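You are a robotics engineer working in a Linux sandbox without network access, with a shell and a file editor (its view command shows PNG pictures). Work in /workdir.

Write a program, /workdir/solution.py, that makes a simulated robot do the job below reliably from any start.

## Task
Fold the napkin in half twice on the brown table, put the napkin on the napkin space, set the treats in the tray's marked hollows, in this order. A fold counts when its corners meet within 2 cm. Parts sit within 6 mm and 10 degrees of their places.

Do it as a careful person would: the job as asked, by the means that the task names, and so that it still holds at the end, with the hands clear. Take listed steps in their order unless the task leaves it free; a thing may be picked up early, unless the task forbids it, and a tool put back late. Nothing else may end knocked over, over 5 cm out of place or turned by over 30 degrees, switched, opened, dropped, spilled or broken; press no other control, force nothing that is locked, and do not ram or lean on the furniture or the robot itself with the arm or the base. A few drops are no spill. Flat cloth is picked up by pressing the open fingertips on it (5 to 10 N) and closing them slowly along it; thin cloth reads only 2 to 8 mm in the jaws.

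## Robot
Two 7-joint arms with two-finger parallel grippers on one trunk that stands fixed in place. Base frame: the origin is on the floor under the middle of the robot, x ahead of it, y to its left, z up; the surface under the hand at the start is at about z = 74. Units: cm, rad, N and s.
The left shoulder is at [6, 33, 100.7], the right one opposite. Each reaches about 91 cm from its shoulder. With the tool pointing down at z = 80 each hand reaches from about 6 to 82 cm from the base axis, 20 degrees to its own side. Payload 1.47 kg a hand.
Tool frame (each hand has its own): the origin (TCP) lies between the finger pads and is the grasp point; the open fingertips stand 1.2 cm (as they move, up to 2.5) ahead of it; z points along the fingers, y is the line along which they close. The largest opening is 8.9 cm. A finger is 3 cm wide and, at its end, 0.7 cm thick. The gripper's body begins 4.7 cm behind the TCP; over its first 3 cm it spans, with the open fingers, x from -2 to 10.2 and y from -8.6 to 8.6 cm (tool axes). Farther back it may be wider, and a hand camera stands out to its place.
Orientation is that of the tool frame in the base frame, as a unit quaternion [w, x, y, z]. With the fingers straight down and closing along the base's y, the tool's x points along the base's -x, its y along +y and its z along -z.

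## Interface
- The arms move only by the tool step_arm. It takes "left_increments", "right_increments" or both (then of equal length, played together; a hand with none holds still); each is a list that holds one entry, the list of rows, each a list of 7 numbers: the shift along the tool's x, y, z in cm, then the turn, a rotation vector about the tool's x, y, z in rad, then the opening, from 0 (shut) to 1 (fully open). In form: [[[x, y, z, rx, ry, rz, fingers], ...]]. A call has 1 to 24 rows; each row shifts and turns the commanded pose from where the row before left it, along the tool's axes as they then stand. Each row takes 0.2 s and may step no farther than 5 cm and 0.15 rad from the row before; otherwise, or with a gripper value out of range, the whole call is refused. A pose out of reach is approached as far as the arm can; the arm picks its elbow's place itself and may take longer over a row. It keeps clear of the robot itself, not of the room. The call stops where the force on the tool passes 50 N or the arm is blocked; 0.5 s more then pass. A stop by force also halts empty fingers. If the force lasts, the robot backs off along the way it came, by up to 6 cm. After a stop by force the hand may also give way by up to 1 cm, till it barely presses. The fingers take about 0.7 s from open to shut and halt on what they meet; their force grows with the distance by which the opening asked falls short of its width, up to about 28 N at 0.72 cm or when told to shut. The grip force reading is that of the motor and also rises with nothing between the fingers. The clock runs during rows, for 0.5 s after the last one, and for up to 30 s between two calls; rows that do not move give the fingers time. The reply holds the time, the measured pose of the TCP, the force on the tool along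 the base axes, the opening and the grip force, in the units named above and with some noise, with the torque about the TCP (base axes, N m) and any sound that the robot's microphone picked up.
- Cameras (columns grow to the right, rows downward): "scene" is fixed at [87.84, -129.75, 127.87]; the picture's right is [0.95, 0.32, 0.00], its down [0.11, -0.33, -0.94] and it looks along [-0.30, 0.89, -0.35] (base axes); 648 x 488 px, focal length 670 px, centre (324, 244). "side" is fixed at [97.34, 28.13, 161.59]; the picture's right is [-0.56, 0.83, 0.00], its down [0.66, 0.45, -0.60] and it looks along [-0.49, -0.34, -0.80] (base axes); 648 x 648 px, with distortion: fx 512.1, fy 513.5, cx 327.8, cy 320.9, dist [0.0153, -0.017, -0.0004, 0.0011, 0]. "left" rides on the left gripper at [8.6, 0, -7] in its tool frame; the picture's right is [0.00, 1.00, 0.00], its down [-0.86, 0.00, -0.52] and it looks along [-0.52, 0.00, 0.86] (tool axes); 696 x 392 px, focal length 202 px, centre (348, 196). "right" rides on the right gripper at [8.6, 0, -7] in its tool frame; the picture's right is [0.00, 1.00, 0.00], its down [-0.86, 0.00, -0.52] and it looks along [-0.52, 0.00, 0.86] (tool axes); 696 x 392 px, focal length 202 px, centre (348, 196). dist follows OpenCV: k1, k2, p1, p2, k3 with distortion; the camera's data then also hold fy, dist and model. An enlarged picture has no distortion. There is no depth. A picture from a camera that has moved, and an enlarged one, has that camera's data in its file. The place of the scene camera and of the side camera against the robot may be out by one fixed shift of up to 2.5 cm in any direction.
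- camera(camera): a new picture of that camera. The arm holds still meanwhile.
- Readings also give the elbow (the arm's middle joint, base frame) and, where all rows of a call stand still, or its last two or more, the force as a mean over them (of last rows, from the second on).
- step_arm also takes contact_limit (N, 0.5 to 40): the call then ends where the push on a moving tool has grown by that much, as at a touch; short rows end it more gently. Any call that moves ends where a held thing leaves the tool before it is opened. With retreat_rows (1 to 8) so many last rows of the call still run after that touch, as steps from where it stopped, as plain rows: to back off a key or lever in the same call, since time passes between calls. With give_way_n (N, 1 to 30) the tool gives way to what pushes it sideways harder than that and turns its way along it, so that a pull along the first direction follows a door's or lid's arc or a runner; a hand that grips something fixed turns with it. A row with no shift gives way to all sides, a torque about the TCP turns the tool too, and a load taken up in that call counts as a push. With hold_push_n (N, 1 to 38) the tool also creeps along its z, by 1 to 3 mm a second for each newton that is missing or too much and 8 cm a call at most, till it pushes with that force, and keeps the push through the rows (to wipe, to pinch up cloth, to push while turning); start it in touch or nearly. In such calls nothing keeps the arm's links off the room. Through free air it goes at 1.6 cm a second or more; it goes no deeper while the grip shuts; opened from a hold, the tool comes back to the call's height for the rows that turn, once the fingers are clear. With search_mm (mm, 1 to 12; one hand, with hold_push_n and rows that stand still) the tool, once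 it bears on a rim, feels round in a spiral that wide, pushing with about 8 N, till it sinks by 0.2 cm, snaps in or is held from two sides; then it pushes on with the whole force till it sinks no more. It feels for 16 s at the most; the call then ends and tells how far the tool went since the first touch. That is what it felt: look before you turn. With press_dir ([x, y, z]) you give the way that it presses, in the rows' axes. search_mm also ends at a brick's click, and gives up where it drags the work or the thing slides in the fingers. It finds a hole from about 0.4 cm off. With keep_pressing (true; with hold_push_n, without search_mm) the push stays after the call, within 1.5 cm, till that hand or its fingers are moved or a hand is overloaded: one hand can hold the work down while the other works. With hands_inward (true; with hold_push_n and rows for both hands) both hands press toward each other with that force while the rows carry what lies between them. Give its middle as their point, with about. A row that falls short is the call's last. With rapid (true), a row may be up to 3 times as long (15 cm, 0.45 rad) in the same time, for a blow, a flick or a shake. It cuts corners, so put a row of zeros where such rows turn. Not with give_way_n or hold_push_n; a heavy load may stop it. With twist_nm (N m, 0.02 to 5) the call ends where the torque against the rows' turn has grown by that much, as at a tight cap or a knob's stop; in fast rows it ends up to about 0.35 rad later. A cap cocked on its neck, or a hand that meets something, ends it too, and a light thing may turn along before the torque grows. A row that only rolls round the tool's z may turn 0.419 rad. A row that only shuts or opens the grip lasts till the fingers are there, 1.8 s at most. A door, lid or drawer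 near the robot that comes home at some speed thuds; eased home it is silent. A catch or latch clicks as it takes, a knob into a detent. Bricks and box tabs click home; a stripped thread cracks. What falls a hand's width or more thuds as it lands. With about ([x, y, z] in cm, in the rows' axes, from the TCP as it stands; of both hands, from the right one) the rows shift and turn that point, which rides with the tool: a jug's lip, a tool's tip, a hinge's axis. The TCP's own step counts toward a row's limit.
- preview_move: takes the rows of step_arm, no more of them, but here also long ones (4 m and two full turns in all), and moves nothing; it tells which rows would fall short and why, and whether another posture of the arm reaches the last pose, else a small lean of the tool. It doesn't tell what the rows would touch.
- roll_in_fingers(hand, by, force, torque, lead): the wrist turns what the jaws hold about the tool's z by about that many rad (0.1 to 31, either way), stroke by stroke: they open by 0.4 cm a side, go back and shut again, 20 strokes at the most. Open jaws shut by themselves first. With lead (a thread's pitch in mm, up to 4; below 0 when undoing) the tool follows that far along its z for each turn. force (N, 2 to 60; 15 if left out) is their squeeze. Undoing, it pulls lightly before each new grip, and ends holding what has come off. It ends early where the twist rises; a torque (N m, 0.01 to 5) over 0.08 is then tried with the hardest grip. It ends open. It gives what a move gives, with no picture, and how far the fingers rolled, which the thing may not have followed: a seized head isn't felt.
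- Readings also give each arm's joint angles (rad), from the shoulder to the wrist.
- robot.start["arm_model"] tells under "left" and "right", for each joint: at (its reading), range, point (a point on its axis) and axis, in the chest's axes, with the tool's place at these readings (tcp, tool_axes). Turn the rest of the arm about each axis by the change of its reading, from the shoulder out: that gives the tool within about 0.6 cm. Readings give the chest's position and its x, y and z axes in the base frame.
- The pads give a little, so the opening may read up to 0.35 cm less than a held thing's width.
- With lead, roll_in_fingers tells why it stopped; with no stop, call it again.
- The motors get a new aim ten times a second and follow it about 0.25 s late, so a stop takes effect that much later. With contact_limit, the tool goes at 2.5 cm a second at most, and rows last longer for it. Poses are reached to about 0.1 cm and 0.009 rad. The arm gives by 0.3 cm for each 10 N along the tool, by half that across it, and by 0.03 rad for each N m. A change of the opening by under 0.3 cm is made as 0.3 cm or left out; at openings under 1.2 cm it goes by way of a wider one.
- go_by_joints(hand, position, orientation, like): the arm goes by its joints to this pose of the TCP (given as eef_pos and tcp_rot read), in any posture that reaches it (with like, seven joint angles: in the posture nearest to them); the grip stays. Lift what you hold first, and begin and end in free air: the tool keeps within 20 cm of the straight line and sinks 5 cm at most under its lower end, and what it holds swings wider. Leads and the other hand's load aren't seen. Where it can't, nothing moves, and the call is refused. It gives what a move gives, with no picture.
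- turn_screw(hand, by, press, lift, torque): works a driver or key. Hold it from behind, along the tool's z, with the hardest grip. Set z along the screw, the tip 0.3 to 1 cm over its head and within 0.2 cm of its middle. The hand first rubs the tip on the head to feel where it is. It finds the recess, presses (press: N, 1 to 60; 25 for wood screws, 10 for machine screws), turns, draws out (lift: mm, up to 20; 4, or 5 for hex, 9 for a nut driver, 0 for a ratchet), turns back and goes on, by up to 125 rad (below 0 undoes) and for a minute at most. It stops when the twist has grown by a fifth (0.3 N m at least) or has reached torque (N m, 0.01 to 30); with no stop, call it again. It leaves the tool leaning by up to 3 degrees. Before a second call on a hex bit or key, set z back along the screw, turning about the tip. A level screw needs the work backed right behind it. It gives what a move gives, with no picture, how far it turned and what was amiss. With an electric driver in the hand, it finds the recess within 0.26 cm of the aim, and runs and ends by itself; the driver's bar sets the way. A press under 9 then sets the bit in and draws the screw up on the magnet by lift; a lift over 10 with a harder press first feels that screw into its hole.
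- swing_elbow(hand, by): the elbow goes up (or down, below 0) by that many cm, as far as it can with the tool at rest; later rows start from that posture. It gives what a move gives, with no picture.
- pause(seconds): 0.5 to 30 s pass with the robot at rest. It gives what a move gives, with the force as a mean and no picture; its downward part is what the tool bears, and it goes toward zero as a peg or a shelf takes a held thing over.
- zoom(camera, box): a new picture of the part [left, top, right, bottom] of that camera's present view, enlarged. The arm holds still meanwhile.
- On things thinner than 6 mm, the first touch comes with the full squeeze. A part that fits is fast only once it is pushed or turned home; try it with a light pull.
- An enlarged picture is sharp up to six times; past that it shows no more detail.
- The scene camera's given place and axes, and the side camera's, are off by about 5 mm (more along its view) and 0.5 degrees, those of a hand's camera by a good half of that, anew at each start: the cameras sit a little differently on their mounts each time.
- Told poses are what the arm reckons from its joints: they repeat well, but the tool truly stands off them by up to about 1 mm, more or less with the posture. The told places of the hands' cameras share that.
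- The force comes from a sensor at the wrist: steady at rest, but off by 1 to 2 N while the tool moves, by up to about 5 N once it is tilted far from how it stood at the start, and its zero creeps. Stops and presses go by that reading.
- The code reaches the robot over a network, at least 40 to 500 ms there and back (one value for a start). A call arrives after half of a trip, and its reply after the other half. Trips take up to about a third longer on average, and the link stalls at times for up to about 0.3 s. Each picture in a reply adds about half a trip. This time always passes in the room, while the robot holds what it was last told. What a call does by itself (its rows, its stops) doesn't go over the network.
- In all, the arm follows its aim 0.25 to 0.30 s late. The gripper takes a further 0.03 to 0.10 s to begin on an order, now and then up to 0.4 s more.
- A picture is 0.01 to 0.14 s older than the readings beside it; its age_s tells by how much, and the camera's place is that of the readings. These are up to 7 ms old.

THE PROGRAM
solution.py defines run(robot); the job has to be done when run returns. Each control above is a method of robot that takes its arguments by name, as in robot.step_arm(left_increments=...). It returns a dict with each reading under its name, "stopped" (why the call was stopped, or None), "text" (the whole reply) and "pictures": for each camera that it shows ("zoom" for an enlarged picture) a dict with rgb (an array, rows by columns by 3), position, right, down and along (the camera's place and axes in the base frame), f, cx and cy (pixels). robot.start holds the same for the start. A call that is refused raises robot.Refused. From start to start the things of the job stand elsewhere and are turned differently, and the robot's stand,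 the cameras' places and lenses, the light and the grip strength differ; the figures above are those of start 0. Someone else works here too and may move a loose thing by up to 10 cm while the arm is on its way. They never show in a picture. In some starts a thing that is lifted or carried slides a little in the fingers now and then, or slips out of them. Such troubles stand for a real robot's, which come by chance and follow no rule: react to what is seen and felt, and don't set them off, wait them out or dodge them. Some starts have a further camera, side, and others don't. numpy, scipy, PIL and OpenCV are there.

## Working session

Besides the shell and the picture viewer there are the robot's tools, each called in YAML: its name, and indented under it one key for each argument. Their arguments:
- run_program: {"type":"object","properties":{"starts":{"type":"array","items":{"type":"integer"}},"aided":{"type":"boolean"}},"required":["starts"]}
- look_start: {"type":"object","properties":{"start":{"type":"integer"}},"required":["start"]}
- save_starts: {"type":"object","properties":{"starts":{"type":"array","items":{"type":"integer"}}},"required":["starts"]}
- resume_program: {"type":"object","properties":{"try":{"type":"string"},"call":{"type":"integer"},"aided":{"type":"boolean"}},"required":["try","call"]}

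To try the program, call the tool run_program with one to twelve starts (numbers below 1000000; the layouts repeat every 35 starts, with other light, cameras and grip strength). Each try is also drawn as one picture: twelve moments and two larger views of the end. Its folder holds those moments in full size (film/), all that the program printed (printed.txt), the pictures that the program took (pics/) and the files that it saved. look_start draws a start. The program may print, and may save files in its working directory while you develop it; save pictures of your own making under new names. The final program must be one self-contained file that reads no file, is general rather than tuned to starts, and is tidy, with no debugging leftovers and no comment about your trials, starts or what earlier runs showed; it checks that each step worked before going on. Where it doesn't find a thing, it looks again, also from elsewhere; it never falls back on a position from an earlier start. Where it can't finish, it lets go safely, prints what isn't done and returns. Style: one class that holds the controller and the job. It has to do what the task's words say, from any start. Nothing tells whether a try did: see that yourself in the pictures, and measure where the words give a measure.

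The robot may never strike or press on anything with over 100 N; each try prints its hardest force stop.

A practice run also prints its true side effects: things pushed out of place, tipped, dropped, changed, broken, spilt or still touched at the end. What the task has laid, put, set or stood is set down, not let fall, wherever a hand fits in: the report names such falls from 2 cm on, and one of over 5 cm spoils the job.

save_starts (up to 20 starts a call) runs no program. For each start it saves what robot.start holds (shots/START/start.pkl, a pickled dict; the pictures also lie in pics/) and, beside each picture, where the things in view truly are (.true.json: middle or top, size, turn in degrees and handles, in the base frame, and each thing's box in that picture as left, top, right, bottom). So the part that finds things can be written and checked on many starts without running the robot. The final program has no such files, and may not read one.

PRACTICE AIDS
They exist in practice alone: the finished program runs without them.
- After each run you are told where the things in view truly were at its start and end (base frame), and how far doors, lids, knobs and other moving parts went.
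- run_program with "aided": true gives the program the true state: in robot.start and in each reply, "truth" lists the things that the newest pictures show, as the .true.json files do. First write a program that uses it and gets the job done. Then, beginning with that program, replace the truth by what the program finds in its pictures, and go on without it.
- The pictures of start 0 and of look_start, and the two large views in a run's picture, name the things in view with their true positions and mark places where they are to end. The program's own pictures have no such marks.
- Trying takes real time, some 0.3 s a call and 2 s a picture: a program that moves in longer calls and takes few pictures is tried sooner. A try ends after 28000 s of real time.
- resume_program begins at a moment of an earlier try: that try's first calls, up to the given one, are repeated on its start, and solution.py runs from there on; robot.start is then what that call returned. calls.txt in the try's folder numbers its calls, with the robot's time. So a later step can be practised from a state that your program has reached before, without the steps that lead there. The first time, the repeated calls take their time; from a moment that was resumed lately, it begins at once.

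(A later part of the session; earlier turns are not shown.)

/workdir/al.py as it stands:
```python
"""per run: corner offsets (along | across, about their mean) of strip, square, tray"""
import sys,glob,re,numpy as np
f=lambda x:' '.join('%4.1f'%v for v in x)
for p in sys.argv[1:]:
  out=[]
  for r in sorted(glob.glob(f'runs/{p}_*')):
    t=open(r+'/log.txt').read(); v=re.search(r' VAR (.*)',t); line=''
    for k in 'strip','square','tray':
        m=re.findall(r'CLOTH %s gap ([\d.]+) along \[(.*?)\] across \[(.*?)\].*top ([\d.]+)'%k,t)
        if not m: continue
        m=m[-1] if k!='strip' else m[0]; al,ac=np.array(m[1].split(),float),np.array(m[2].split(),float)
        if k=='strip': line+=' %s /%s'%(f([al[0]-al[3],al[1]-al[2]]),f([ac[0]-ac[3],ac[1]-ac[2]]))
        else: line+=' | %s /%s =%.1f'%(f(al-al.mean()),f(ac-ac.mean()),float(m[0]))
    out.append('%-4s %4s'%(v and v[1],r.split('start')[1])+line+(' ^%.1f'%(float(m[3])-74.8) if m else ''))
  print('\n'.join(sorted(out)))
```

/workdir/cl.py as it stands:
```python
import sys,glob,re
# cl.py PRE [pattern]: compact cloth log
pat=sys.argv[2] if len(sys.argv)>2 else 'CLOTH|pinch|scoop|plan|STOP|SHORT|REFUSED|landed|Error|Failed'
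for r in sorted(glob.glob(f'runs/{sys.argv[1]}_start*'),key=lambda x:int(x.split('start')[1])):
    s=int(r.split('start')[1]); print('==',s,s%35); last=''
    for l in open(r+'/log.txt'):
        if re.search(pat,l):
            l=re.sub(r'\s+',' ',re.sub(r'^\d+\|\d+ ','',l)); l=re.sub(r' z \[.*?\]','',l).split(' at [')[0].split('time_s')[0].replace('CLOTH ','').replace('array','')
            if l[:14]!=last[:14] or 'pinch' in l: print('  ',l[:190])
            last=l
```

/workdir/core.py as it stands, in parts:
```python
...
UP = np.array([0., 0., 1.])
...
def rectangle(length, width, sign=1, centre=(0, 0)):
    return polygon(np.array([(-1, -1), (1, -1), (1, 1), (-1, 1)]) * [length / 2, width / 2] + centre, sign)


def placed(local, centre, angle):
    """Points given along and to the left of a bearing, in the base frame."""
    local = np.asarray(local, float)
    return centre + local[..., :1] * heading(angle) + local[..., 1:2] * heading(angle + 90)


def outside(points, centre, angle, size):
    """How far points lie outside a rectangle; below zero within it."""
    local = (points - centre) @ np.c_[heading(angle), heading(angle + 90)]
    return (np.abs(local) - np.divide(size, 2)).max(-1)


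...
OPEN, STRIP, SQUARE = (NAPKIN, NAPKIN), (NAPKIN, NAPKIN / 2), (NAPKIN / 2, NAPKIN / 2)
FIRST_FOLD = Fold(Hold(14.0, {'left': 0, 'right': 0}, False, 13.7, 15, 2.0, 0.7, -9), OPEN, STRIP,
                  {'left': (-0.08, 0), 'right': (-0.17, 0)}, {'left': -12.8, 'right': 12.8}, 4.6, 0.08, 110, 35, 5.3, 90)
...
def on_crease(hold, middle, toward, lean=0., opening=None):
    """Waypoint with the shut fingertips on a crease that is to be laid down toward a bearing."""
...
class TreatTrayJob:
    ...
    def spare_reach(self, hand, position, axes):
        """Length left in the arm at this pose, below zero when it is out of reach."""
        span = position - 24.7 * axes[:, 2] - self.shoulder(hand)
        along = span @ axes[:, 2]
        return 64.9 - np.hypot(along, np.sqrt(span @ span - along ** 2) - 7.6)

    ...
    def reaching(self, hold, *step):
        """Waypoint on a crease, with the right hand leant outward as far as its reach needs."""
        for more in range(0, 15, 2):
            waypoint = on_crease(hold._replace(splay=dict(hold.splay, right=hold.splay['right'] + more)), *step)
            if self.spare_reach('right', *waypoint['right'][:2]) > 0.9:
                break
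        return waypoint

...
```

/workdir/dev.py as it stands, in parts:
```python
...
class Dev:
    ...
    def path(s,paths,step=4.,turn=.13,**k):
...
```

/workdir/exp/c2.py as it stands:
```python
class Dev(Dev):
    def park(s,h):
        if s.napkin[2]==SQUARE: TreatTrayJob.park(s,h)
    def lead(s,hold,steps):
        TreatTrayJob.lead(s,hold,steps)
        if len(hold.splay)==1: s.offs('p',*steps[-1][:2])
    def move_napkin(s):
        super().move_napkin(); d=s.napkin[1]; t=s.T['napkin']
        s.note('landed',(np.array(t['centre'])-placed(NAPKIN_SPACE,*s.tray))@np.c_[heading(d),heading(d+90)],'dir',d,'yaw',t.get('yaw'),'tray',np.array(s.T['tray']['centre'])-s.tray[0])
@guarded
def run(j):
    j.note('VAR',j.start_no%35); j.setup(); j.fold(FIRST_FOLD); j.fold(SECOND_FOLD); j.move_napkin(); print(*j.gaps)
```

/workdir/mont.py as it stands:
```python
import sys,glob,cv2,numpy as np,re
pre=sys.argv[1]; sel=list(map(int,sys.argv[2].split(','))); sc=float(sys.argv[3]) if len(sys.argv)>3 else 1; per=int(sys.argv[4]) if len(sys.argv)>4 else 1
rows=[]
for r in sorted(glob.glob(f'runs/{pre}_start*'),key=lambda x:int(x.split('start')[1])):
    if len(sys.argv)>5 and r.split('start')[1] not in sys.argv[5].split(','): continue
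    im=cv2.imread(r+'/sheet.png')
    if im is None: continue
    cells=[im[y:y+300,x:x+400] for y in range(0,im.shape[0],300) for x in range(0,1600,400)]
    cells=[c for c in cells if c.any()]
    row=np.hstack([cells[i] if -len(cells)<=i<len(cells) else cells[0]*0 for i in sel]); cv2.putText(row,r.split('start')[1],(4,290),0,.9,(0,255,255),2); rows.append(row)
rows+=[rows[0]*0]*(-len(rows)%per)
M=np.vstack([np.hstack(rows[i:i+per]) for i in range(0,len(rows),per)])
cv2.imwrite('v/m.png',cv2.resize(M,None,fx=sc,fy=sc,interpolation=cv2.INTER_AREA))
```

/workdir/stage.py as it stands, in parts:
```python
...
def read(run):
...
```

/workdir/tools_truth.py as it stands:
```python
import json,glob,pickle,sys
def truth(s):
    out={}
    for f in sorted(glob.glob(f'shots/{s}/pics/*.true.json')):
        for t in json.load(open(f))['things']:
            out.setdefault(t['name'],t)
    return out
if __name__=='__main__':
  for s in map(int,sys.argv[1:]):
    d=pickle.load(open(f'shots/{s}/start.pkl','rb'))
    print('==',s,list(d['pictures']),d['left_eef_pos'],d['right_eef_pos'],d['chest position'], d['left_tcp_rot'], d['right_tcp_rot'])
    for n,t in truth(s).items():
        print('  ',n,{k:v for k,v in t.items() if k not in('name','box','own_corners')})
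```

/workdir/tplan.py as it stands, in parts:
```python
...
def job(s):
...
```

run_program:
  starts: [841,876,842,850,885,851,846,881,855,843,853,858]
  aided: true

```text
start 841: the program ran to its end; ended at 116 s after 44 calls; force stops 0; side effects: none; picture: runs/044_start841/film.png
truly, at the start (base frame, cm): napkin middle [60.2, 21.5, 74.2], its own corners [[44.2, 37.1, 74.0], [44.1, 6.0, 74.0], [76.0, 5.5, 74.1], [76.1, 37.4, 74.0]], 100% lying open; brown table top [66.0, 0.0, 74.0], turned -90.0 degrees; napkin space top [48.7, -19.2, 74.8], turned -96.0 degrees; wooden treat tray middle [47.8, -28.3, 74.9], turned -96.0 degrees; small milk bottle middle [67.2, -16.0, 79.2], turned 75.0 degrees; mince pie middle [55.4, 0.3, 75.4], turned 78.0 degrees; small orange middle [66.8, -49.7, 76.2], turned 23.0 degrees; small apple middle [85.2, -27.5, 76.4], turned -6.0 degrees; carrot middle [74.0, -5.0, 75.1], turned 7.0 degrees
truly, at the end (base frame, cm): napkin middle [48.8, -18.9, 75.5], its own corners [[42.0, -11.4, 75.2], [42.4, -11.8, 75.2], [43.1, -10.4, 75.3], [43.4, -10.8, 75.3]], 21% lying open; brown table top [66.0, 0.0, 74.0], turned -90.0 degrees; napkin space top [48.7, -19.2, 74.8], turned -96.0 degrees; wooden treat tray middle [47.8, -28.3, 74.9], turned -96.0 degrees; small milk bottle middle [67.2, -16.0, 79.2], turned 75.0 degrees; mince pie middle [55.4, 0.3, 75.4], turned 78.0 degrees; small orange middle [66.8, -49.7, 76.2], turned 23.0 degrees; small apple middle [85.2, -27.5, 76.4], turned -6.0 degrees; carrot middle [74.0, -5.0, 75.1], turned 7.0 degrees; white greeting card middle [92.0, -46.0, 79.3], turned -106.0 degrees
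strip 0.5 square 2.1 square 2.1 tray 1.6

start 876: the program ran to its end; ended at 106 s after 45 calls; force stops 0; side effects: none; picture: runs/044_start876/film.png
truly, at the start (base frame, cm): napkin middle [60.2, 21.5, 74.2], its own corners [[44.2, 37.1, 74.0], [44.1, 6.0, 74.0], [76.0, 5.5, 74.1], [76.1, 37.4, 74.0]], 100% lying open; brown table top [66.0, 0.0, 74.0], turned -90.0 degrees; napkin space top [48.7, -19.2, 74.8], turned -96.0 degrees; wooden treat tray middle [47.8, -28.3, 74.9], turned -96.0 degrees; small milk bottle middle [67.2, -16.0, 79.2], turned 75.0 degrees; mince pie middle [55.4, 0.3, 75.4], turned 78.0 degrees; small orange middle [66.8, -49.7, 76.2], turned 23.0 degrees; small apple middle [85.2, -27.5, 76.4], turned -6.0 degrees; carrot middle [74.0, -5.0, 75.1], turned 7.0 degrees
truly, at the end (base frame, cm): napkin middle [48.5, -19.1, 75.4], its own corners [[42.0, -11.6, 75.7], [41.2, -12.0, 75.9], [41.5, -11.6, 74.8], [42.2, -11.5, 75.8]], 21% lying open; brown table top [66.0, 0.0, 74.0], turned -90.0 degrees; napkin space top [48.7, -19.2, 74.8], turned -96.0 degrees; wooden treat tray middle [47.8, -28.3, 74.9], turned -96.0 degrees; small milk bottle middle [67.2, -16.0, 79.2], turned 75.0 degrees; mince pie middle [55.4, 0.3, 75.4], turned 78.0 degrees; small orange middle [66.8, -49.7, 76.2], turned 23.0 degrees; small apple middle [85.2, -27.5, 76.4], turned -6.0 degrees; carrot middle [74.0, -5.0, 75.1], turned 7.0 degrees; white greeting card middle [92.0, -46.0, 79.3], turned -106.0 degrees
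strip 0.4 square 1.7 square 1.7 tray 1.2

start 842: the program ran to its end; ended at 114 s after 45 calls; force stops 0; side effects: none; picture: runs/044_start842/film.png
truly, at the start (base frame, cm): napkin middle [47.8, 33.0, 74.2], its own corners [[34.8, 51.2, 74.0], [29.2, 20.7, 74.0], [60.5, 14.4, 74.1], [66.4, 45.8, 74.0]], 100% lying open; brown table top [61.0, 10.0, 74.0], turned -90.0 degrees; napkin space top [41.0, -12.1, 74.8], turned -93.0 degrees; wooden treat tray middle [40.5, -21.2, 74.9], turned -93.0 degrees; small milk bottle middle [46.3, 5.1, 79.2], turned 27.0 degrees; mince pie middle [66.3, -12.5, 75.4], turned 120.0 degrees; small orange middle [61.5, -43.0, 76.2], turned -112.0 degrees; small apple middle [70.4, -28.8, 76.4], turned -165.0 degrees; carrot middle [63.4, -1.3, 75.1], turned 2.0 degrees; white greeting card middle [87.0, -36.0, 79.3], turned -106.0 degrees
truly, at the end (base frame, cm): napkin middle [40.9, -12.3, 75.3], its own corners [[47.6, -19.2, 75.0], [47.8, -20.3, 74.8], [47.7, -19.5, 74.8], [47.1, -19.8, 75.7]], 22% lying open; brown table top [61.0, 10.0, 74.0], turned -90.0 degrees; napkin space top [41.0, -12.1, 74.8], turned -93.0 degrees; wooden treat tray middle [40.5, -21.2, 74.9], turned -93.0 degrees; small milk bottle middle [46.3, 5.1, 79.2], turned 27.0 degrees; mince pie middle [66.3, -12.5, 75.4], turned 120.0 degrees; small orange middle [61.5, -43.0, 76.2], turned -112.0 degrees; small apple middle [70.4, -28.8, 76.4], turned -165.0 degrees; carrot middle [63.4, -1.3, 75.1], turned 2.0 degrees
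strip 0.4 square 0.9 square 0.9 tray 1.2

start 850: the program ran to its end; ended at 106 s after 45 calls; force stops 0; side effects: none; picture: runs/044_start850/film.png
truly, at the start (base frame, cm): napkin middle [58.2, 27.3, 74.2], its own corners [[43.1, 43.8, 74.0], [41.2, 12.5, 74.0], [73.1, 10.9, 74.0], [75.1, 42.1, 74.0]], 100% lying open; brown table top [66.0, 5.0, 74.0], turned -90.0 degrees; napkin space top [50.8, -20.9, 74.8], turned -99.0 degrees; wooden treat tray middle [49.4, -29.9, 74.9], turned -99.0 degrees; small milk bottle middle [70.4, -34.9, 79.2], turned 169.0 degrees; mince pie middle [56.3, -0.7, 75.4], turned -111.0 degrees; small orange middle [72.4, -21.4, 76.2], turned -67.0 degrees; small apple middle [69.4, -11.2, 76.4], turned -137.0 degrees; carrot middle [72.3, 5.8, 75.2], turned -1.0 degrees
truly, at the end (base frame, cm): napkin middle [50.9, -21.2, 75.4], its own corners [[44.3, -14.3, 74.9], [44.4, -13.3, 74.9], [45.1, -12.7, 74.8], [45.3, -13.7, 75.3]], 22% lying open; brown table top [66.0, 5.0, 74.0], turned -90.0 degrees; napkin space top [50.8, -20.9, 74.8], turned -99.0 degrees; wooden treat tray middle [49.4, -29.9, 74.9], turned -99.0 degrees; small milk bottle middle [70.4, -34.9, 79.2], turned 169.0 degrees; mince pie middle [56.3, -0.7, 75.4], turned -111.0 degrees; small orange middle [72.4, -21.4, 76.2], turned -67.0 degrees; small apple middle [69.4, -11.2, 76.4], turned -137.0 degrees; carrot middle [72.3, 5.8, 75.1], turned -1.0 degrees; white greeting card middle [92.0, -41.0, 79.3], turned -106.0 degrees
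strip 1.3 square 1.7 square 1.7 tray 1.8

start 885: the program ran to its end; ended at 111 s after 45 calls; force stops 0; side effects: none; picture: runs/044_start885/film.png
truly, at the start (base frame, cm): napkin middle [58.2, 27.3, 74.2], its own corners [[43.1, 43.8, 74.0], [41.2, 12.5, 74.0], [73.1, 10.9, 74.0], [75.1, 42.1, 74.0]], 100% lying open; brown table top [66.0, 5.0, 74.0], turned -90.0 degrees; napkin space top [50.8, -20.9, 74.8], turned -99.0 degrees; wooden treat tray middle [49.4, -29.9, 74.9], turned -99.0 degrees; small milk bottle middle [70.4, -34.9, 79.2], turned 169.0 degrees; mince pie middle [56.3, -0.7, 75.4], turned -111.0 degrees; small orange middle [72.4, -21.4, 76.2], turned -67.0 degrees; small apple middle [69.4, -11.2, 76.4], turned -137.0 degrees; carrot middle [72.3, 5.8, 75.2], turned -1.0 degrees
truly, at the end (base frame, cm): napkin middle [51.1, -21.2, 75.4], its own corners [[44.9, -13.5, 74.9], [43.9, -14.8, 75.2], [45.1, -13.8, 74.8], [45.5, -13.2, 75.4]], 19% lying open; brown table top [66.0, 5.0, 74.0], turned -90.0 degrees; napkin space top [50.8, -20.9, 74.8], turned -99.0 degrees; wooden treat tray middle [49.4, -29.9, 74.9], turned -99.0 degrees; small milk bottle middle [70.4, -34.9, 79.2], turned 169.0 degrees; mince pie middle [56.3, -0.7, 75.4], turned -111.0 degrees; small orange middle [72.4, -21.4, 76.2], turned -67.0 degrees; small apple middle [69.4, -11.2, 76.4], turned -137.0 degrees; carrot middle [72.3, 5.8, 75.1], turned -1.0 degrees; white greeting card middle [92.0, -41.0, 79.3], turned -106.0 degrees
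strip 0.8 square 2.0 square 2.0 tray 2.3

start 851: the program ran to its end; ended at 109 s after 43 calls; force stops 0; side effects: none; picture: runs/044_start851/film.png
truly, at the start (base frame, cm): napkin middle [56.3, 29.7, 74.2], its own corners [[45.3, 49.2, 74.0], [36.4, 19.4, 74.0], [67.0, 9.8, 74.1], [76.1, 40.5, 74.0]], 100% lying open; brown table top [66.0, 5.0, 74.0], turned -90.0 degrees; napkin space top [45.8, -17.7, 74.8], turned -88.0 degrees; wooden treat tray middle [46.1, -26.8, 74.9], turned -88.0 degrees; small milk bottle middle [81.0, -18.6, 79.2], turned -36.0 degrees; mince pie middle [52.4, 0.1, 75.4], turned -9.0 degrees; small orange middle [71.7, -27.6, 76.2], turned -61.0 degrees; small apple middle [77.9, -6.8, 76.4], turned 67.0 degrees; carrot middle [67.9, 0.8, 75.1], turned 15.0 degrees; blue greeting card middle [92.0, 17.0, 79.3], turned -81.0 degrees; green greeting card middle [92.0, 33.0, 79.3], turned -96.0 degrees
truly, at the end (base frame, cm): napkin middle [46.1, -17.7, 75.2], its own corners [[53.2, -24.9, 74.9], [53.1, -24.8, 74.8], [52.8, -24.6, 74.8], [53.4, -24.5, 74.8]], 21% lying open; brown table top [66.0, 5.0, 74.0], turned -90.0 degrees; napkin space top [45.8, -17.7, 74.8], turned -88.0 degrees; wooden treat tray middle [46.1, -26.8, 74.9], turned -88.0 degrees; small milk bottle middle [81.0, -18.6, 79.2], turned -36.0 degrees; mince pie middle [52.4, 0.1, 75.4], turned -9.0 degrees; small orange middle [71.7, -27.6, 76.2], turned -61.0 degrees; small apple middle [77.9, -6.8, 76.4], turned 67.0 degrees; carrot middle [67.9, 0.8, 75.1], turned 15.0 degrees
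strip 0.5 square 0.5 square 0.5 tray 0.6

start 846: the program ran to its end; ended at 122 s after 45 calls; force stops 0; side effects: none; picture: runs/044_start846/film.png
truly, at the start (base frame, cm): napkin middle [46.8, 30.6, 74.2], its own corners [[32.1, 47.5, 74.0], [29.4, 16.5, 74.0], [61.3, 13.3, 74.1], [64.0, 45.1, 74.0]], 100% lying open; brown table top [61.0, 5.0, 74.0], turned -90.0 degrees; napkin space top [43.3, -34.4, 74.8], turned 94.0 degrees; wooden treat tray middle [42.7, -25.3, 74.9], turned 94.0 degrees; small milk bottle middle [65.0, -17.1, 79.2], turned -48.0 degrees; mince pie middle [49.6, 4.1, 75.4], turned 103.0 degrees; small orange middle [67.1, -28.0, 76.2], turned 45.0 degrees; small apple middle [72.4, -2.2, 76.4], turned 96.0 degrees; carrot middle [65.1, 0.5, 75.1], turned -9.0 degrees
truly, at the end (base frame, cm): napkin middle [43.5, -34.3, 75.4], its own corners [[37.2, -41.9, 74.8], [37.6, -42.1, 74.9], [36.8, -41.7, 74.8], [36.4, -41.2, 75.6]], 20% lying open; brown table top [61.0, 5.0, 74.0], turned -90.0 degrees; napkin space top [43.3, -34.4, 74.8], turned 94.0 degrees; wooden treat tray middle [42.7, -25.3, 74.9], turned 94.0 degrees; small milk bottle middle [65.0, -17.1, 79.2], turned -48.0 degrees; mince pie middle [49.6, 4.1, 75.4], turned 103.0 degrees; small orange middle [67.1, -28.0, 76.2], turned 45.0 degrees; small apple middle [72.4, -2.2, 76.4], turned 96.0 degrees; carrot middle [65.1, 0.5, 75.1], turned -9.0 degrees
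strip 0.4 square 1.3 square 1.3 tray 1.7

start 881: the program ran to its end; ended at 119 s after 45 calls; force stops 0; side effects: none; picture: runs/044_start881/film.png
truly, at the start (base frame, cm): napkin middle [46.8, 30.6, 74.2], its own corners [[32.1, 47.5, 74.0], [29.4, 16.5, 74.0], [61.3, 13.3, 74.1], [64.0, 45.1, 74.0]], 100% lying open; brown table top [61.0, 5.0, 74.0], turned -90.0 degrees; napkin space top [43.3, -34.4, 74.8], turned 94.0 degrees; wooden treat tray middle [42.7, -25.3, 74.9], turned 94.0 degrees; small milk bottle middle [65.0, -17.1, 79.2], turned -48.0 degrees; mince pie middle [49.6, 4.1, 75.4], turned 103.0 degrees; small orange middle [67.1, -28.0, 76.2], turned 45.0 degrees; small apple middle [72.4, -2.2, 76.4], turned 96.0 degrees; carrot middle [65.1, 0.5, 75.1], turned -9.0 degrees; white greeting card middle [87.0, -41.0, 79.3], turned -106.0 degrees
truly, at the end (base frame, cm): napkin middle [43.6, -34.6, 75.2], its own corners [[37.4, -42.2, 74.9], [36.9, -43.1, 74.8], [36.9, -42.8, 74.8], [37.1, -41.6, 75.0]], 22% lying open; brown table top [61.0, 5.0, 74.0], turned -90.0 degrees; napkin space top [43.3, -34.4, 74.8], turned 94.0 degrees; wooden treat tray middle [42.7, -25.3, 74.9], turned 94.0 degrees; small milk bottle middle [65.0, -17.1, 79.2], turned -48.0 degrees; mince pie middle [49.6, 4.1, 75.4], turned 103.0 degrees; small orange middle [67.1, -28.0, 76.2], turned 45.0 degrees; small apple middle [72.4, -2.2, 76.4], turned 96.0 degrees; carrot middle [65.1, 0.5, 75.1], turned -9.0 degrees
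strip 0.2 square 1.3 square 1.3 tray 1.6

start 855: the program ran to its end; ended at 106 s after 44 calls; force stops 0; side effects: none; picture: runs/044_start855/film.png
truly, at the start (base frame, cm): napkin middle [39.1, 6.9, 74.2], its own corners [[22.5, 21.9, 74.0], [23.6, -9.2, 74.0], [55.5, -8.5, 74.1], [54.4, 23.4, 74.0]], 100% lying open; brown table top [56.0, -10.0, 74.0], turned -90.0 degrees; napkin space top [36.0, -37.2, 74.8], turned -83.0 degrees; wooden treat tray middle [37.1, -46.3, 74.9], turned -83.0 degrees; small milk bottle middle [46.3, -18.7, 79.2], turned 155.0 degrees; mince pie middle [57.1, -32.9, 75.4], turned 123.0 degrees; small orange middle [68.2, -50.3, 76.2], turned -140.0 degrees; small apple middle [69.5, -35.2, 76.4], turned -57.0 degrees; carrot middle [66.8, -19.1, 75.1], turned 7.0 degrees; blue greeting card middle [82.0, 2.0, 79.3], turned -81.0 degrees; green greeting card middle [82.0, 18.0, 79.3], turned -96.0 degrees
truly, at the end (base frame, cm): napkin middle [36.0, -37.0, 75.4], its own corners [[41.3, -28.4, 75.1], [41.1, -28.5, 75.0], [41.3, -28.7, 74.8], [42.6, -29.6, 75.2]], 21% lying open; brown table top [56.0, -10.0, 74.0], turned -90.0 degrees; napkin space top [35.9, -37.2, 74.8], turned -83.0 degrees; wooden treat tray middle [37.1, -46.3, 74.9], turned -83.0 degrees; small milk bottle middle [46.3, -18.7, 79.2], turned 155.0 degrees; mince pie middle [57.1, -32.9, 75.4], turned 123.0 degrees; small orange middle [68.2, -50.3, 76.2], turned -140.0 degrees; small apple middle [69.5, -35.2, 76.4], turned -57.0 degrees; carrot middle [66.8, -19.1, 75.1], turned 7.0 degrees
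strip 0.5 square 1.4 square 1.4 tray 1.9

start 843: the program ran to its end; ended at 118 s after 44 calls; force stops 0; side effects: none; picture: runs/044_start843/film.png
truly, at the start (base frame, cm): napkin middle [44.7, 30.1, 74.2], its own corners [[27.3, 44.2, 74.0], [30.0, 13.2, 74.0], [61.9, 15.6, 74.1], [59.2, 47.4, 74.0]], 100% lying open; brown table top [61.0, 5.0, 74.0], turned -90.0 degrees; napkin space top [42.1, -15.2, 74.8], turned -92.0 degrees; wooden treat tray middle [41.8, -24.3, 74.9], turned -92.0 degrees; small milk bottle middle [68.8, -18.4, 79.2], turned 52.0 degrees; mince pie middle [59.8, -11.5, 75.4], turned -129.0 degrees; small orange middle [69.5, -33.1, 76.2], turned 64.0 degrees; small apple middle [73.4, 6.1, 76.4], turned -31.0 degrees; carrot middle [64.9, 1.6, 75.1], turned 8.0 degrees; white greeting card middle [87.0, -41.0, 79.3], turned -106.0 degrees
truly, at the end (base frame, cm): napkin middle [41.9, -15.1, 75.4], its own corners [[49.0, -8.2, 75.3], [48.4, -7.5, 75.7], [48.9, -7.8, 74.8], [49.7, -8.7, 75.6]], 21% lying open; brown table top [61.0, 5.0, 74.0], turned -90.0 degrees; napkin space top [42.1, -15.2, 74.8], turned -92.0 degrees; wooden treat tray middle [41.8, -24.3, 74.9], turned -92.0 degrees; small milk bottle middle [68.8, -18.4, 79.2], turned 52.0 degrees; mince pie middle [59.8, -11.5, 75.4], turned -129.0 degrees; small orange middle [69.5, -33.1, 76.2], turned 64.0 degrees; small apple middle [73.4, 6.1, 76.4], turned -31.0 degrees; carrot middle [64.9, 1.6, 75.1], turned 8.0 degrees
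strip 0.5 square 1.6 square 1.6 tray 1.7

start 853: the program ran to its end; ended at 118 s after 44 calls; force stops 0; side effects: none; picture: runs/044_start853/film.png
truly, at the start (base frame, cm): napkin middle [45.9, 22.8, 74.2], its own corners [[30.1, 38.6, 74.0], [29.5, 7.5, 74.0], [61.5, 6.5, 74.1], [62.1, 38.5, 74.0]], 100% lying open; brown table top [61.0, 0.0, 74.0], turned -90.0 degrees; napkin space top [40.8, -21.6, 74.8], turned -90.0 degrees; wooden treat tray middle [40.9, -30.7, 74.9], turned -90.0 degrees; small milk bottle middle [57.3, -31.9, 79.2], turned -167.0 degrees; mince pie middle [74.8, -19.9, 75.4], turned 97.0 degrees; small orange middle [61.0, -40.3, 76.2], turned 40.0 degrees; small apple middle [59.8, -19.2, 76.4], turned -102.0 degrees; carrot middle [59.8, -5.9, 75.1], turned -30.0 degrees
truly, at the end (base frame, cm): napkin middle [40.7, -21.7, 75.3], its own corners [[46.6, -13.7, 74.9], [47.0, -13.8, 74.8], [47.5, -14.0, 74.8], [47.0, -13.9, 75.1]], 21% lying open; brown table top [61.0, 0.0, 74.0], turned -90.0 degrees; napkin space top [40.8, -21.6, 74.8], turned -90.0 degrees; wooden treat tray middle [40.9, -30.7, 74.9], turned -90.0 degrees; small milk bottle middle [57.3, -31.9, 79.2], turned -167.0 degrees; mince pie middle [74.8, -19.9, 75.4], turned 97.0 degrees; small orange middle [61.0, -40.3, 76.2], turned 40.0 degrees; small apple middle [59.8, -19.2, 76.4], turned -102.0 degrees; carrot middle [59.8, -5.9, 75.1], turned -30.0 degrees
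strip 0.5 square 1.0 square 1.0 tray 1.0

start 858: the program ran to its end; ended at 109 s after 45 calls; force stops 0; side effects: none; picture: runs/044_start858/film.png
truly, at the start (base frame, cm): napkin middle [42.7, 30.2, 74.2], its own corners [[23.0, 40.9, 74.0], [31.4, 10.9, 74.0], [62.3, 19.1, 74.1], [53.7, 49.9, 74.0]], 100% lying open; brown table top [56.0, 5.0, 74.0], turned -90.0 degrees; napkin space top [37.4, -9.1, 74.8], turned -85.0 degrees; wooden treat tray middle [38.1, -18.2, 74.9], turned -85.0 degrees; small milk bottle middle [69.4, -10.7, 79.2], turned -25.0 degrees; mince pie middle [66.5, -23.6, 75.4], turned 91.0 degrees; small orange middle [62.7, -36.8, 76.2], turned -39.0 degrees; small apple middle [59.6, -9.9, 76.4], turned 60.0 degrees; carrot middle [57.7, 1.5, 75.1], turned -1.0 degrees; blue greeting card middle [82.0, 17.0, 79.3], turned -81.0 degrees
truly, at the end (base frame, cm): napkin middle [37.1, -8.6, 75.6], its own corners [[43.2, -1.2, 75.0], [42.9, -1.8, 75.2], [43.0, -0.6, 74.8], [43.5, -1.1, 74.9]], 21% lying open; brown table top [56.0, 5.0, 74.0], turned -90.0 degrees; napkin space top [37.4, -9.1, 74.8], turned -85.0 degrees; wooden treat tray middle [38.1, -18.2, 74.9], turned -85.0 degrees; small milk bottle middle [69.4, -10.7, 79.2], turned -25.0 degrees; mince pie middle [66.5, -23.6, 75.4], turned 91.0 degrees; small orange middle [62.7, -36.8, 76.2], turned -39.0 degrees; small apple middle [59.6, -9.9, 76.4], turned 60.0 degrees; carrot middle [57.7, 1.5, 75.1], turned -1.0 degrees
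strip 0.5 square 0.7 square 0.7 tray 1.3
```

```bash
cd /workdir; python al.py 044; python cl.py 044 'landed|STOP|SHORT|pinch|scoop' | cut -c1-120 | head -70; python mont.py 044 1,2,-4,-3,-1 0.5 2
```

```text
1     841 -0.1  0.0 /-0.6 -0.1 | -0.2 -0.8 -0.2  1.2 /-0.5 -0.2  0.5  0.3 =2.1 | -0.6 -0.2  0.3  0.7 /-0.3 -0.7  0.8  0.3 =1.6 ^2.7
1     876  0.1  0.1 /-0.3  0.0 |  0.2 -0.7 -0.0  0.6 / 0.0 -0.5 -0.0  0.5 =1.7 |  0.3 -0.5 -0.2  0.4 / 0.1 -0.4  0.1  0.2 =1.2 ^2.4
10    850 -0.9  0.5 /-0.8  0.3 | -0.4 -0.4  0.0  0.8 /-0.7  0.3  0.4  0.1 =1.7 | -0.3 -0.3  0.2  0.5 /-0.9  0.2  0.8 -0.1 =1.8 ^2.4
10    885  0.2  0.6 /-0.3  0.2 | -0.1 -0.7  0.4  0.5 / 0.1 -0.8 -0.2  0.7 =2.0 |  0.0 -0.8  0.2  0.5 / 0.3 -1.2  0.0  0.8 =2.3 ^2.4
11    851  0.2  0.4 /-0.2  0.0 | -0.1 -0.3  0.3  0.0 /-0.1  0.1  0.1 -0.2 =0.6 | -0.0  0.1  0.3 -0.3 / 0.2  0.1 -0.1 -0.2 =0.6 ^1.9
13    853  0.1 -0.2 /-0.5  0.2 |  0.0 -0.5 -0.1  0.5 /-0.4  0.1  0.3  0.1 =1.0 | -0.2 -0.1  0.2  0.0 /-0.4 -0.0  0.5 -0.0 =0.9 ^1.7
15    855 -0.1  0.0 /-0.6  0.4 | -0.2 -0.5 -0.1  0.8 /-0.4 -0.1 -0.2  0.5 =1.4 | -0.4 -0.3 -0.1  1.0 /-0.2 -0.5 -0.3  0.9 =1.9 ^2.5
18    858  0.3  0.0 /-0.4 -0.2 |  0.5 -0.2 -0.1 -0.0 /-0.1 -0.3  0.2  0.0 =0.7 |  0.1  0.6 -0.6 -0.0 / 0.1 -0.3 -0.1  0.4 =1.3 ^2.2
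2     842  0.1  0.3 /-0.3 -0.2 | -0.1 -0.3  0.5 -0.0 /-0.3  0.4 -0.0 -0.0 =0.9 | -0.1 -0.3 -0.2  0.4 /-0.5  0.6 -0.2  0.1 =1.2 ^1.9
3     843  0.0  0.3 /-0.4  0.0 |  0.1 -0.8  0.1  0.6 /-0.3 -0.4  0.1  0.4 =1.6 |  0.1 -0.5 -0.2  0.5 / 0.0 -0.6 -0.1  0.7 =1.7 ^2.7
6     846  0.1  0.2 /-0.3  0.1 | -0.2 -0.4  0.2  0.5 /-0.5 -0.0  0.8 -0.2 =1.3 | -0.2 -0.5  0.0  0.5 /-0.1 -0.5  0.2  0.5 =1.7 ^2.8
6     881  0.0  0.2 /-0.3  0.1 |  0.1 -0.7 -0.1  0.5 /-0.5  0.2  0.4 -0.2 =1.3 |  0.2 -0.7 -0.4  0.8 /-0.3  0.2  0.2 -0.2 =1.6 ^2.0
== 841 1
   pinch ((left 0.16) (right 0.16)) 
   pinch ((left 0.24) (right 0.20)) 
   scoop 0.20 
   landed [0.01 0.3 ] dir 354.00 yaw None tray [ 0. 0. -0.9] 
== 842 2
   pinch ((left 0.16) (right 0.16)) 
   pinch ((left 0.23) (right 0.21)) 
   SHORT {'left': ([ 0. , 0.1, -0.5]), 'right': ([-0.1, -0.2, -0.7])} 
   scoop 0.21 
   landed [0.07 0.24] dir 177.00 yaw None tray [ 0. 0. -0.9] 
== 843 3
   pinch ((left 0.16) (right 0.20)) 
   pinch ((left 0.23) (right 0.20)) 
   SHORT {'left': ([-0.1, 0. , -0.3]), 'right': ([-0. , -0.1, -0.7])} 
   scoop 0.20 
   landed [-0.05 -0.12] dir 268.00 yaw None tray [ 0. 0. -0.9] 
== 846 6
   pinch ((left 0.17) (right 0.17)) 
   pinch ((left 0.25) (right 0.20)) 
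   SHORT {'left': ([-0.1, 0.1, -0.3]), 'right': ([-0. , -0.2, -0.7])} 
   scoop 0.20 
   landed [ 0.12 -0.17] dir 94.00 yaw None tray [ 0. 0. -0.9] 
== 850 10
   pinch ((left 0.15) (right 0.15)) 
   pinch ((left 0.20) (right 0.20)) 
   SHORT {'left': ([-0.2, 0.1, -0.4]), 'right': ([ 0. , -0.1, -0.6])} 
   scoop 0.24 
   landed [ 0.12 -0.32] dir 351.00 yaw None tray [ 0. 0. -0.9] 
== 851 11
   pinch ((left 0.17) (right 0.17)) 
   pinch ((left 0.23) (right 0.20)) 
   scoop 0.23 
   landed [-0.32 0.06] dir 182.00 yaw None tray [ 0. 0. -0.9] 
== 853 13
   pinch ((left 0.17) (right 0.17)) 
   pinch ((left 0.24) (right 0.24)) 
   SHORT {'left': ([-0. , 0. , -0.4]), 'right': ([-0.1, -0.2, -0.6])} 
   scoop 0.24 
   landed [ 0.15 -0.2 ] dir 270.00 yaw None tray [ 0. 0. -0.9] 
== 855 15
   pinch ((left 0.14) (right 0.14)) 
   pinch ((left 0.25) (right 0.22)) 
   SHORT {'left': ([-0.1, 0.1, -0.6]), 'right': ([-0.1, -0.2, -0.5])} 
   scoop 0.22 
   landed [-0.21 0.04] dir 277.00 yaw None tray [ 0. 0. -0.9] 
== 858 18
   pinch ((left 0.16) (right 0.16)) 
   pinch ((left 0.24) (right 0.24)) 
   SHORT {'left': ([-0.2, -0. , -0.5]), 'right': ([ 0.1, -0.2, -0.6])} 
   scoop 0.24 
   landed [-0.5 -0.16] dir 275.00 yaw None tray [ 0. 0. -0.9] 
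== 876 1
   pinch ((left 0.17) (right 0.17)) 
   pinch ((left 0.23) (right 0.20)) 
   SHORT {'left': ([-0. , -0. , -0.5]), 'right': ([-0.1, -0.1, -0.6])} 
   scoop 0.20 
   landed [-0.27 0.07] dir 354.00 yaw None tray [ 0. 0. -0.9] 
== 881 6
   pinch ((left 0.16) (right 0.16)) 
   pinch ((left 0.20) (right 0.20)) 
   SHORT {'left': ([-0.1, 0. , -0.4]), 'right': ([-0. , -0.1, -0.7])} 
   scoop 0.24 
   landed [-0.19 -0.25] dir 94.00 yaw None tray [ 0. 0. -0.9] 
== 885 10
   pinch ((left 0.15) (right 0.15)) 
   pinch ((left 0.18) (right 0.18)) 
   SHORT {'left': ([-0.1, 0.2, -0.4]), 'right': ([-0.1, -0.1, -0.7])} 
   scoop 0.18 
   landed [ 0.32 -0.29] dir 351.00 yaw None tray [ 0. 0. -0.9] 
```

View /workdir/v/m.png

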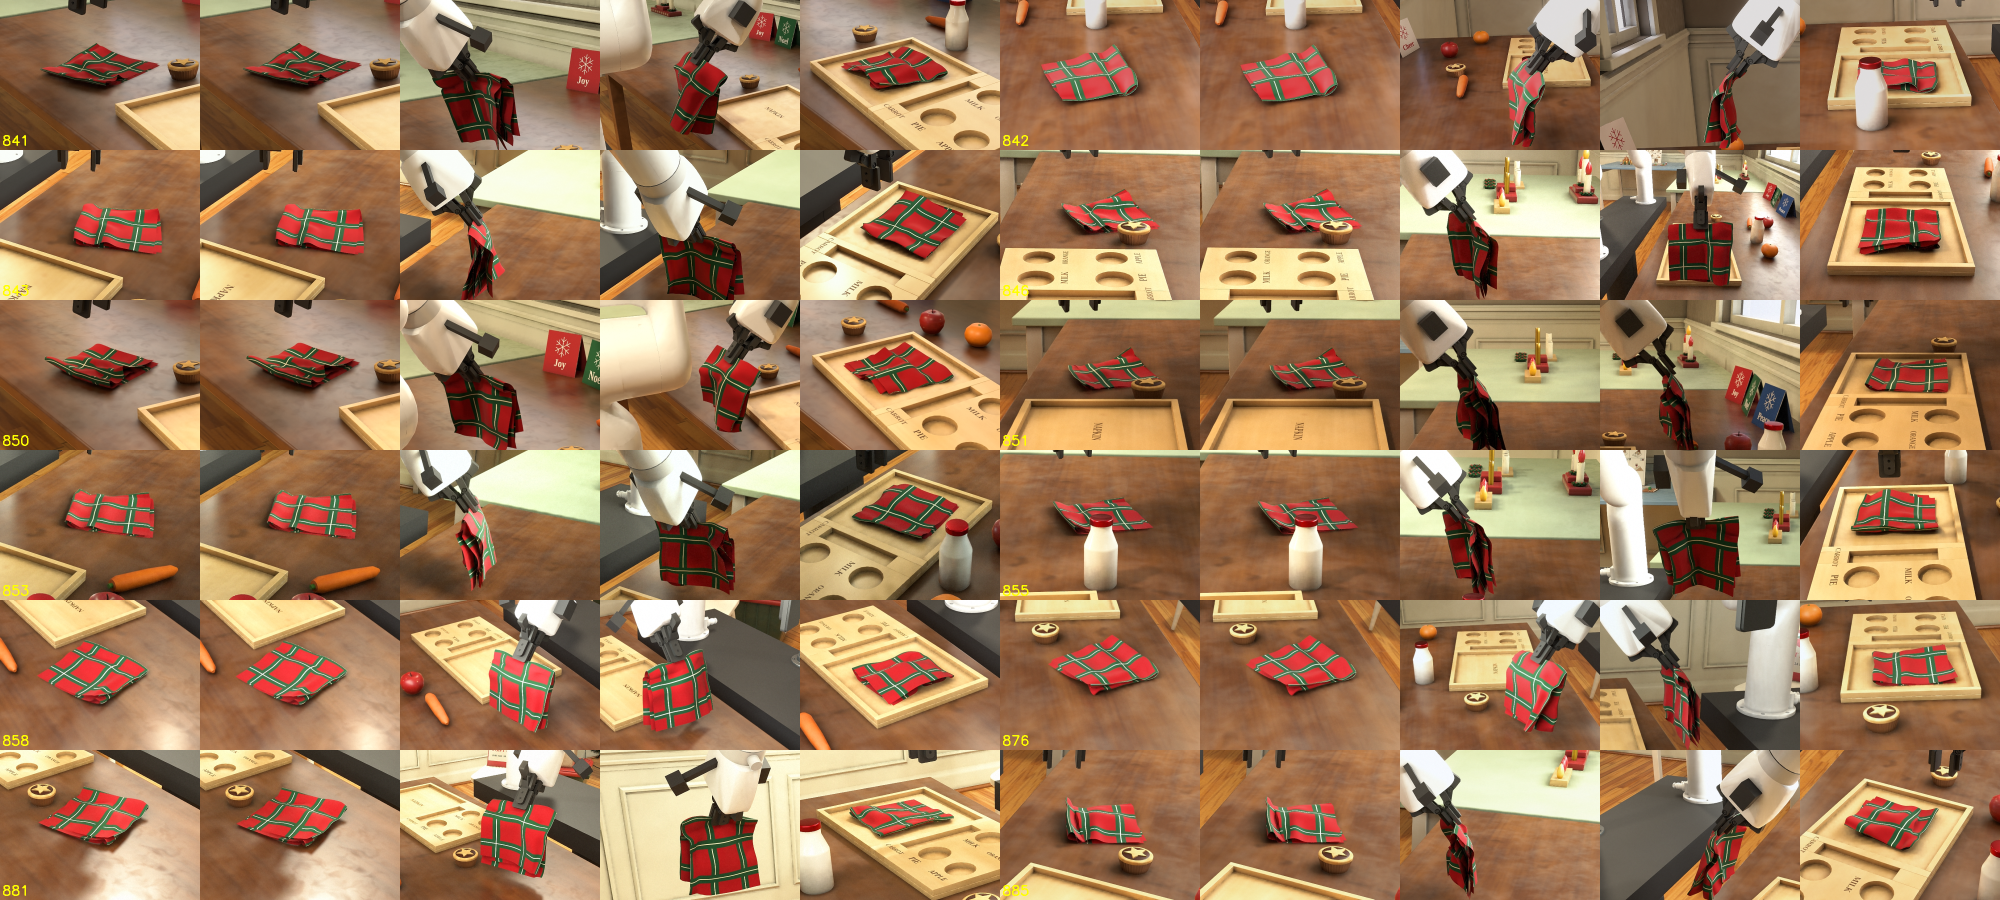

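```bash
cd /workdir && cat > means.py <<'E'
import sys,glob,re,numpy as np
np.set_printoptions(precision=2,suppress=True,linewidth=200,floatmode='fixed')
for p in sys.argv[1:]:
  D={}
  for r in sorted(glob.glob(f'runs/{p.split(":")[0]}_*')):
    try: t=open(r+'/log.txt').read()
    except: continue
    v=re.search(r' VAR (.*)',t); v=v[1] if v and ':' in p else ''
    for k in 'strip','square','tray':
        m=re.findall(r'CLOTH %s gap ([\d.]+) along \[(.*?)\] across \[(.*?)\].*top ([\d.]+)'%k,t)
        if not m: continue
        m=m[-1] if k!='strip' else m[0]; al,ac=np.array(m[1].split(),float),np.array(m[2].split(),float)
        if k=='strip': x=[al[0]-al[3],al[1]-al[2],ac[0]-ac[3],ac[1]-ac[2],ac[3],ac[2]]
        else: x=np.r_[al-al.mean(),ac-ac.mean()]
        if float(m[0])<3: D.setdefault((k,v),[]).append(np.r_[x,float(m[0])])
  for k in sorted(D,key=lambda k:(k[1],['strip','square','tray'].index(k[0]))):
    X=np.array(D[k]); print(p,'%-7s %-6s'%k,len(X),X.mean(0),'sd',X.std(0))
E
python means.py 035 039 041 042 043: 044; grep -h CLOTH runs/044_start853/log.txt
```

```text
035 strip          12 [-0.43 -0.36 -0.01  0.17  7.82  7.85  0.54] sd [0.15 0.14 0.12 0.13 0.04 0.05 0.11]
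035 square         12 [-0.41  0.04 -0.03  0.40  0.01  0.08  0.10 -0.19  1.17] sd [0.24 0.23 0.24 0.43 0.27 0.22 0.31 0.22 0.43]
039 strip          12 [-0.32 -0.46  0.00  0.10  7.83  7.87  0.52] sd [0.15 0.16 0.16 0.18 0.05 0.05 0.13]
039 square         12 [-0.36  0.01  0.10  0.25  0.02 -0.04  0.32 -0.30  1.13] sd [0.19 0.33 0.19 0.17 0.33 0.22 0.25 0.18 0.23]
039 tray           11 [-0.35 -0.10 -0.12  0.57  0.15 -0.01 -0.02 -0.11  1.43] sd [0.22 0.51 0.41 0.39 0.41 0.41 0.36 0.28 0.41]
041 strip          12 [-0.37 -0.41  0.02  0.17  7.83  7.86  0.51] sd [0.16 0.11 0.16 0.11 0.05 0.05 0.10]
041 square         12 [-0.38  0.09 -0.03  0.31  0.08 -0.06 -0.00 -0.02  1.04] sd [0.14 0.32 0.09 0.32 0.23 0.27 0.39 0.35 0.48]
041 tray           12 [-0.35  0.22 -0.08  0.20  0.19  0.14 -0.09 -0.24  1.31] sd [0.24 0.32 0.31 0.28 0.28 0.32 0.52 0.52 0.51]
042 strip          12 [-0.41 -0.36  0.10  0.04  7.82  7.87  0.54] sd [0.21 0.14 0.15 0.24 0.04 0.05 0.12]
042 square         12 [-0.42  0.06 -0.01  0.37  0.07 -0.10  0.18 -0.15  0.96] sd [0.15 0.26 0.21 0.22 0.22 0.28 0.17 0.19 0.24]
042 tray           12 [-0.69  0.46 -0.00  0.23 -0.02  0.05  0.11 -0.14  1.50] sd [0.31 0.36 0.35 0.31 0.26 0.32 0.30 0.20 0.41]
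043: strip   -12    3 [ 0.33  0.23 -0.50  0.17  7.83  7.87  0.63] sd [0.12 0.17 0.14 0.17 0.05 0.05 0.13]
043: square  -12    3 [ 0.08 -0.48  0.15  0.25 -0.33 -0.10  0.20  0.23  1.07] sd [0.22 0.06 0.38 0.17 0.12 0.13 0.30 0.15 0.07]
043: tray    -12    3 [-0.12 -0.18  0.22  0.08 -0.20 -0.30  0.10  0.40  1.25] sd [0.12 0.17 0.12 0.17 0.32 0.20 0.39 0.25 0.25]
043: strip   -6     3 [ 0.07 -0.00  0.00 -0.03  7.80  7.87  0.26] sd [0.05 0.14 0.08 0.19 0.00 0.05 0.06]
043: square  -6     3 [-0.02 -0.48  0.12  0.38  0.22 -0.38 -0.12  0.28  1.31] sd [0.17 0.42 0.26 0.30 0.19 0.31 0.21 0.33 0.70]
043: tray    -6     3 [-0.35  0.18 -0.02  0.18  0.10 -0.13  0.00  0.03  1.55] sd [0.22 0.71 0.26 0.39 0.44 0.36 0.48 0.43 0.27]
043: strip   12     3 [-1.03 -1.57 -0.37 -0.97  7.87  7.83  1.94] sd [0.37 0.19 0.54 0.54 0.05 0.05 0.19]
043: square  12     3 [-0.78  0.68  0.05  0.05  0.38 -1.06  0.61  0.08  2.60] sd [0.61 0.24 0.34 0.13 0.78 0.58 0.34 0.34 0.21]
043: tray    12     3 [-0.92  0.92  0.02 -0.02  0.20 -0.80  0.63 -0.03  2.65] sd [0.68 0.18 0.49 0.05 0.82 0.57 0.45 0.20 0.14]
043: strip   6      3 [-0.67 -1.27  0.00 -0.60  7.80  7.90  1.40] sd [0.17 0.40 0.42 0.14 0.00 0.00 0.30]
043: square  6      3 [-0.72  0.62 -0.32  0.42  0.46 -0.78 -0.04  0.36  1.90] sd [0.24 0.21 0.04 0.39 0.29 0.11 0.14 0.30 0.07]
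043: tray    6      3 [-0.77  0.57 -0.33  0.53  0.48 -0.95 -0.05  0.52  2.33] sd [0.22 0.30 0.36 0.51 0.32 0.32 0.40 0.58 0.40]
044 strip          12 [ 0.00  0.20 -0.42  0.07  7.83  7.88  0.54] sd [0.29 0.22 0.17 0.18 0.05 0.04 0.25]
044 square         12 [-0.04 -0.53  0.07  0.50 -0.29 -0.09  0.21  0.17  1.35] sd [0.22 0.19 0.21 0.35 0.25 0.33 0.27 0.32 0.46]
044 tray           12 [-0.09 -0.29 -0.05  0.43 -0.17 -0.26  0.15  0.28  1.48] sd [0.27 0.35 0.27 0.35 0.33 0.47 0.35 0.37 0.43]
15|53 CLOTH strip gap 0.55 along [-16.   15.7  15.9 -16.1] across [7.3 8.1 7.9 7.8] z [74.  74.  74.1 74.1] top 75.80 open 0.49 ctr [-0.   0.4  0.2] at [48.35 10.59 74.  ] 199.00
30|91 CLOTH square gap 0.97 along [-8.3 -8.8 -8.4 -7.8] across [7.4 7.9 8.1 7.9] z [74.1 74.1 74.  74.3] top 76.30 open 0.23 ctr [-1.   0.7  0.4] at [44.24 12.97 74.  ] 200.00
31|91 CLOTH square gap 0.97 along [-8.3 -8.8 -8.4 -7.8] across [7.4 7.9 8.1 7.9] z [74.1 74.1 74.  74.3] top 76.30 open 0.23 ctr [-1.   0.7  0.4] at [44.24 12.97 74.  ] 200.00
44|117 CLOTH tray gap 0.95 along [-9.  -8.9 -8.7 -8.8] across [6.5 6.9 7.4 6.9] z [74.9 74.8 74.8 75.2] top 76.50 open 0.21 ctr [-1.   0.6  0.3] at [ 40.05 -22.7   75.  ] 270.00
```

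```bash
cd /workdir && cat > /tmp/q.py <<'E'
import sys; sys.path.insert(0,'/workdir')
import tplan, numpy as np
from core import *
np.set_printoptions(precision=1,suppress=True,linewidth=200)
for s in range(20):
    j,T=tplan.job(s); m,a,_=j.napkin; h=FIRST_FOLD.hold
    w=[on_crease(h,m+z*UP,a) for z in (0,15)]; r=[j.reaching(h,m+z*UP,a)['right'][1] for z in (0,15)]
    things=j.things()
    print(s,m[:2],round(a),'spare R',np.array([j.spare_reach('right',*x['right'][:2]) for x in w]),'L',np.array([j.spare_reach('left',*x['left'][:2]) for x in w]),'splay',[round(np.degrees(np.arccos(-x[2,2]))) for x in r],'room %.1f'%outside(things,m,a,OPEN).min(),'edge %.1f'%(placed(rectangle(*OPEN),m,a)[:,0].min()-(T['brown table']['top'][0]-34)))
E
python /tmp/q.py; grep -h "CLOTH strip" runs/0{31,44}_start*/log.txt | cut -c1-200 | head -0; for r in 850 885 841; do grep -h "plan\|pinch" runs/044_start$r/log.txt; done
```

```text
0 [50.5 17.4] 179 spare R [15.2 12.8] L [27.7 24.6] splay [0, 0] room 10.2 edge 2.2
1 [60.1 21.5] 180 spare R [4.9 3. ] L [18.3 15.8] splay [0, 0] room 2.6 edge 12.1
2 [47.7 33. ] 169 spare R [7.2 5.1] L [26.1 23.1] splay [0, 0] room 9.3 edge 2.1
3 [44.6 30.1] 185 spare R [9.2 7.1] L [33.5 29.9] splay [0, 0] room 8.8 edge 0.3
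4 [47.5 19.6] 161 spare R [18.4 15.9] L [26.5 23.5] splay [0, 0] room 7.1 edge 0.3
5 [58.2 21.2] 163 spare R [9.4 7.3] L [16.1 13.7] splay [0, 0] room 4.0 edge 1.3
6 [46.7 30.6] 175 spare R [9.1 7. ] L [29.  25.8] splay [0, 0] room 7.4 edge 2.4
7 [56.3 20.9] 201 spare R [3.7 1.8] L [27.3 24.2] splay [0, 0] room 8.0 edge 3.7
8 [52.5 33. ] 182 spare R [2.5 0.6] L [24.3 21.5] splay [0, 2] room 9.2 edge 9.1
9 [44.8 19.4] 181 spare R [17.8 15.3] L [33.8 30.2] splay [0, 0] room 8.9 edge 1.7
10 [58.1 27.3] 177 spare R [3.3 1.4] L [19.  16.5] splay [0, 0] room 3.6 edge 9.3
11 [56.2 29.7] 163 spare R [4.9 3. ] L [17.4 14.9] splay [0, 0] room 5.9 edge 4.4
12 [48.7 35.9] 186 spare R [1.9 0.1] L [28.1 24.9] splay [0, 4] room 5.4 edge -0.9
13 [45.8 22.8] 179 spare R [14.9 12.6] L [32.3 28.8] splay [0, 0] room 8.8 edge 2.6
14 [47.4 26. ] 169 spare R [12.8 10.6] L [28.  24.9] splay [0, 0] room 7.9 edge 1.8
15 [39.   6.9] 182 spare R [30.1 26.8] L [37.8 33.7] splay [0, 0] room 7.4 edge 0.5
16 [44.6 29.8] 186 spare R [9.3 7.1] L [33.9 30.2] splay [0, 0] room 12.8 edge 0.0
17 [51.3 19.6] 180 spare R [13.1 10.8] L [27.1 24. ] splay [0, 0] room 7.4 edge 8.2
18 [42.6 30.2] 196 spare R [8.5 6.4] L [38.  33.8] splay [0, 0] room 7.4 edge 1.0
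19 [50.6 19.2] 173 spare R [15.  12.6] L [26.2 23.2] splay [0, 0] room 7.6 edge 0.8
4|10 plan 0.49 [ 51.52  21.86 113.63  33.52] 149
10|26 pinch ((left 0.15) (right 0.15))
15|40 plan 0.04 [ 43.12  11.89 200.29   0.11] 112
22|59 pinch ((left 0.20) (right 0.20))
4|10 plan 0.49 [ 51.59  21.88 113.01  32.49] 136
10|31 pinch ((left 0.15) (right 0.15))
15|46 plan 0.04 [ 43.12  11.98 200.16  -0.11] 114
22|63 pinch ((left 0.18) (right 0.18))
4|10 plan 3.60 [ 51.2   29.63 107.83   8.97] 141
10|27 pinch ((left 0.16) (right 0.16))
15|41 plan 0.01 [ 42.42  12.04 200.42   0.14] 139
22|68 pinch ((left 0.24) (right 0.20))
```

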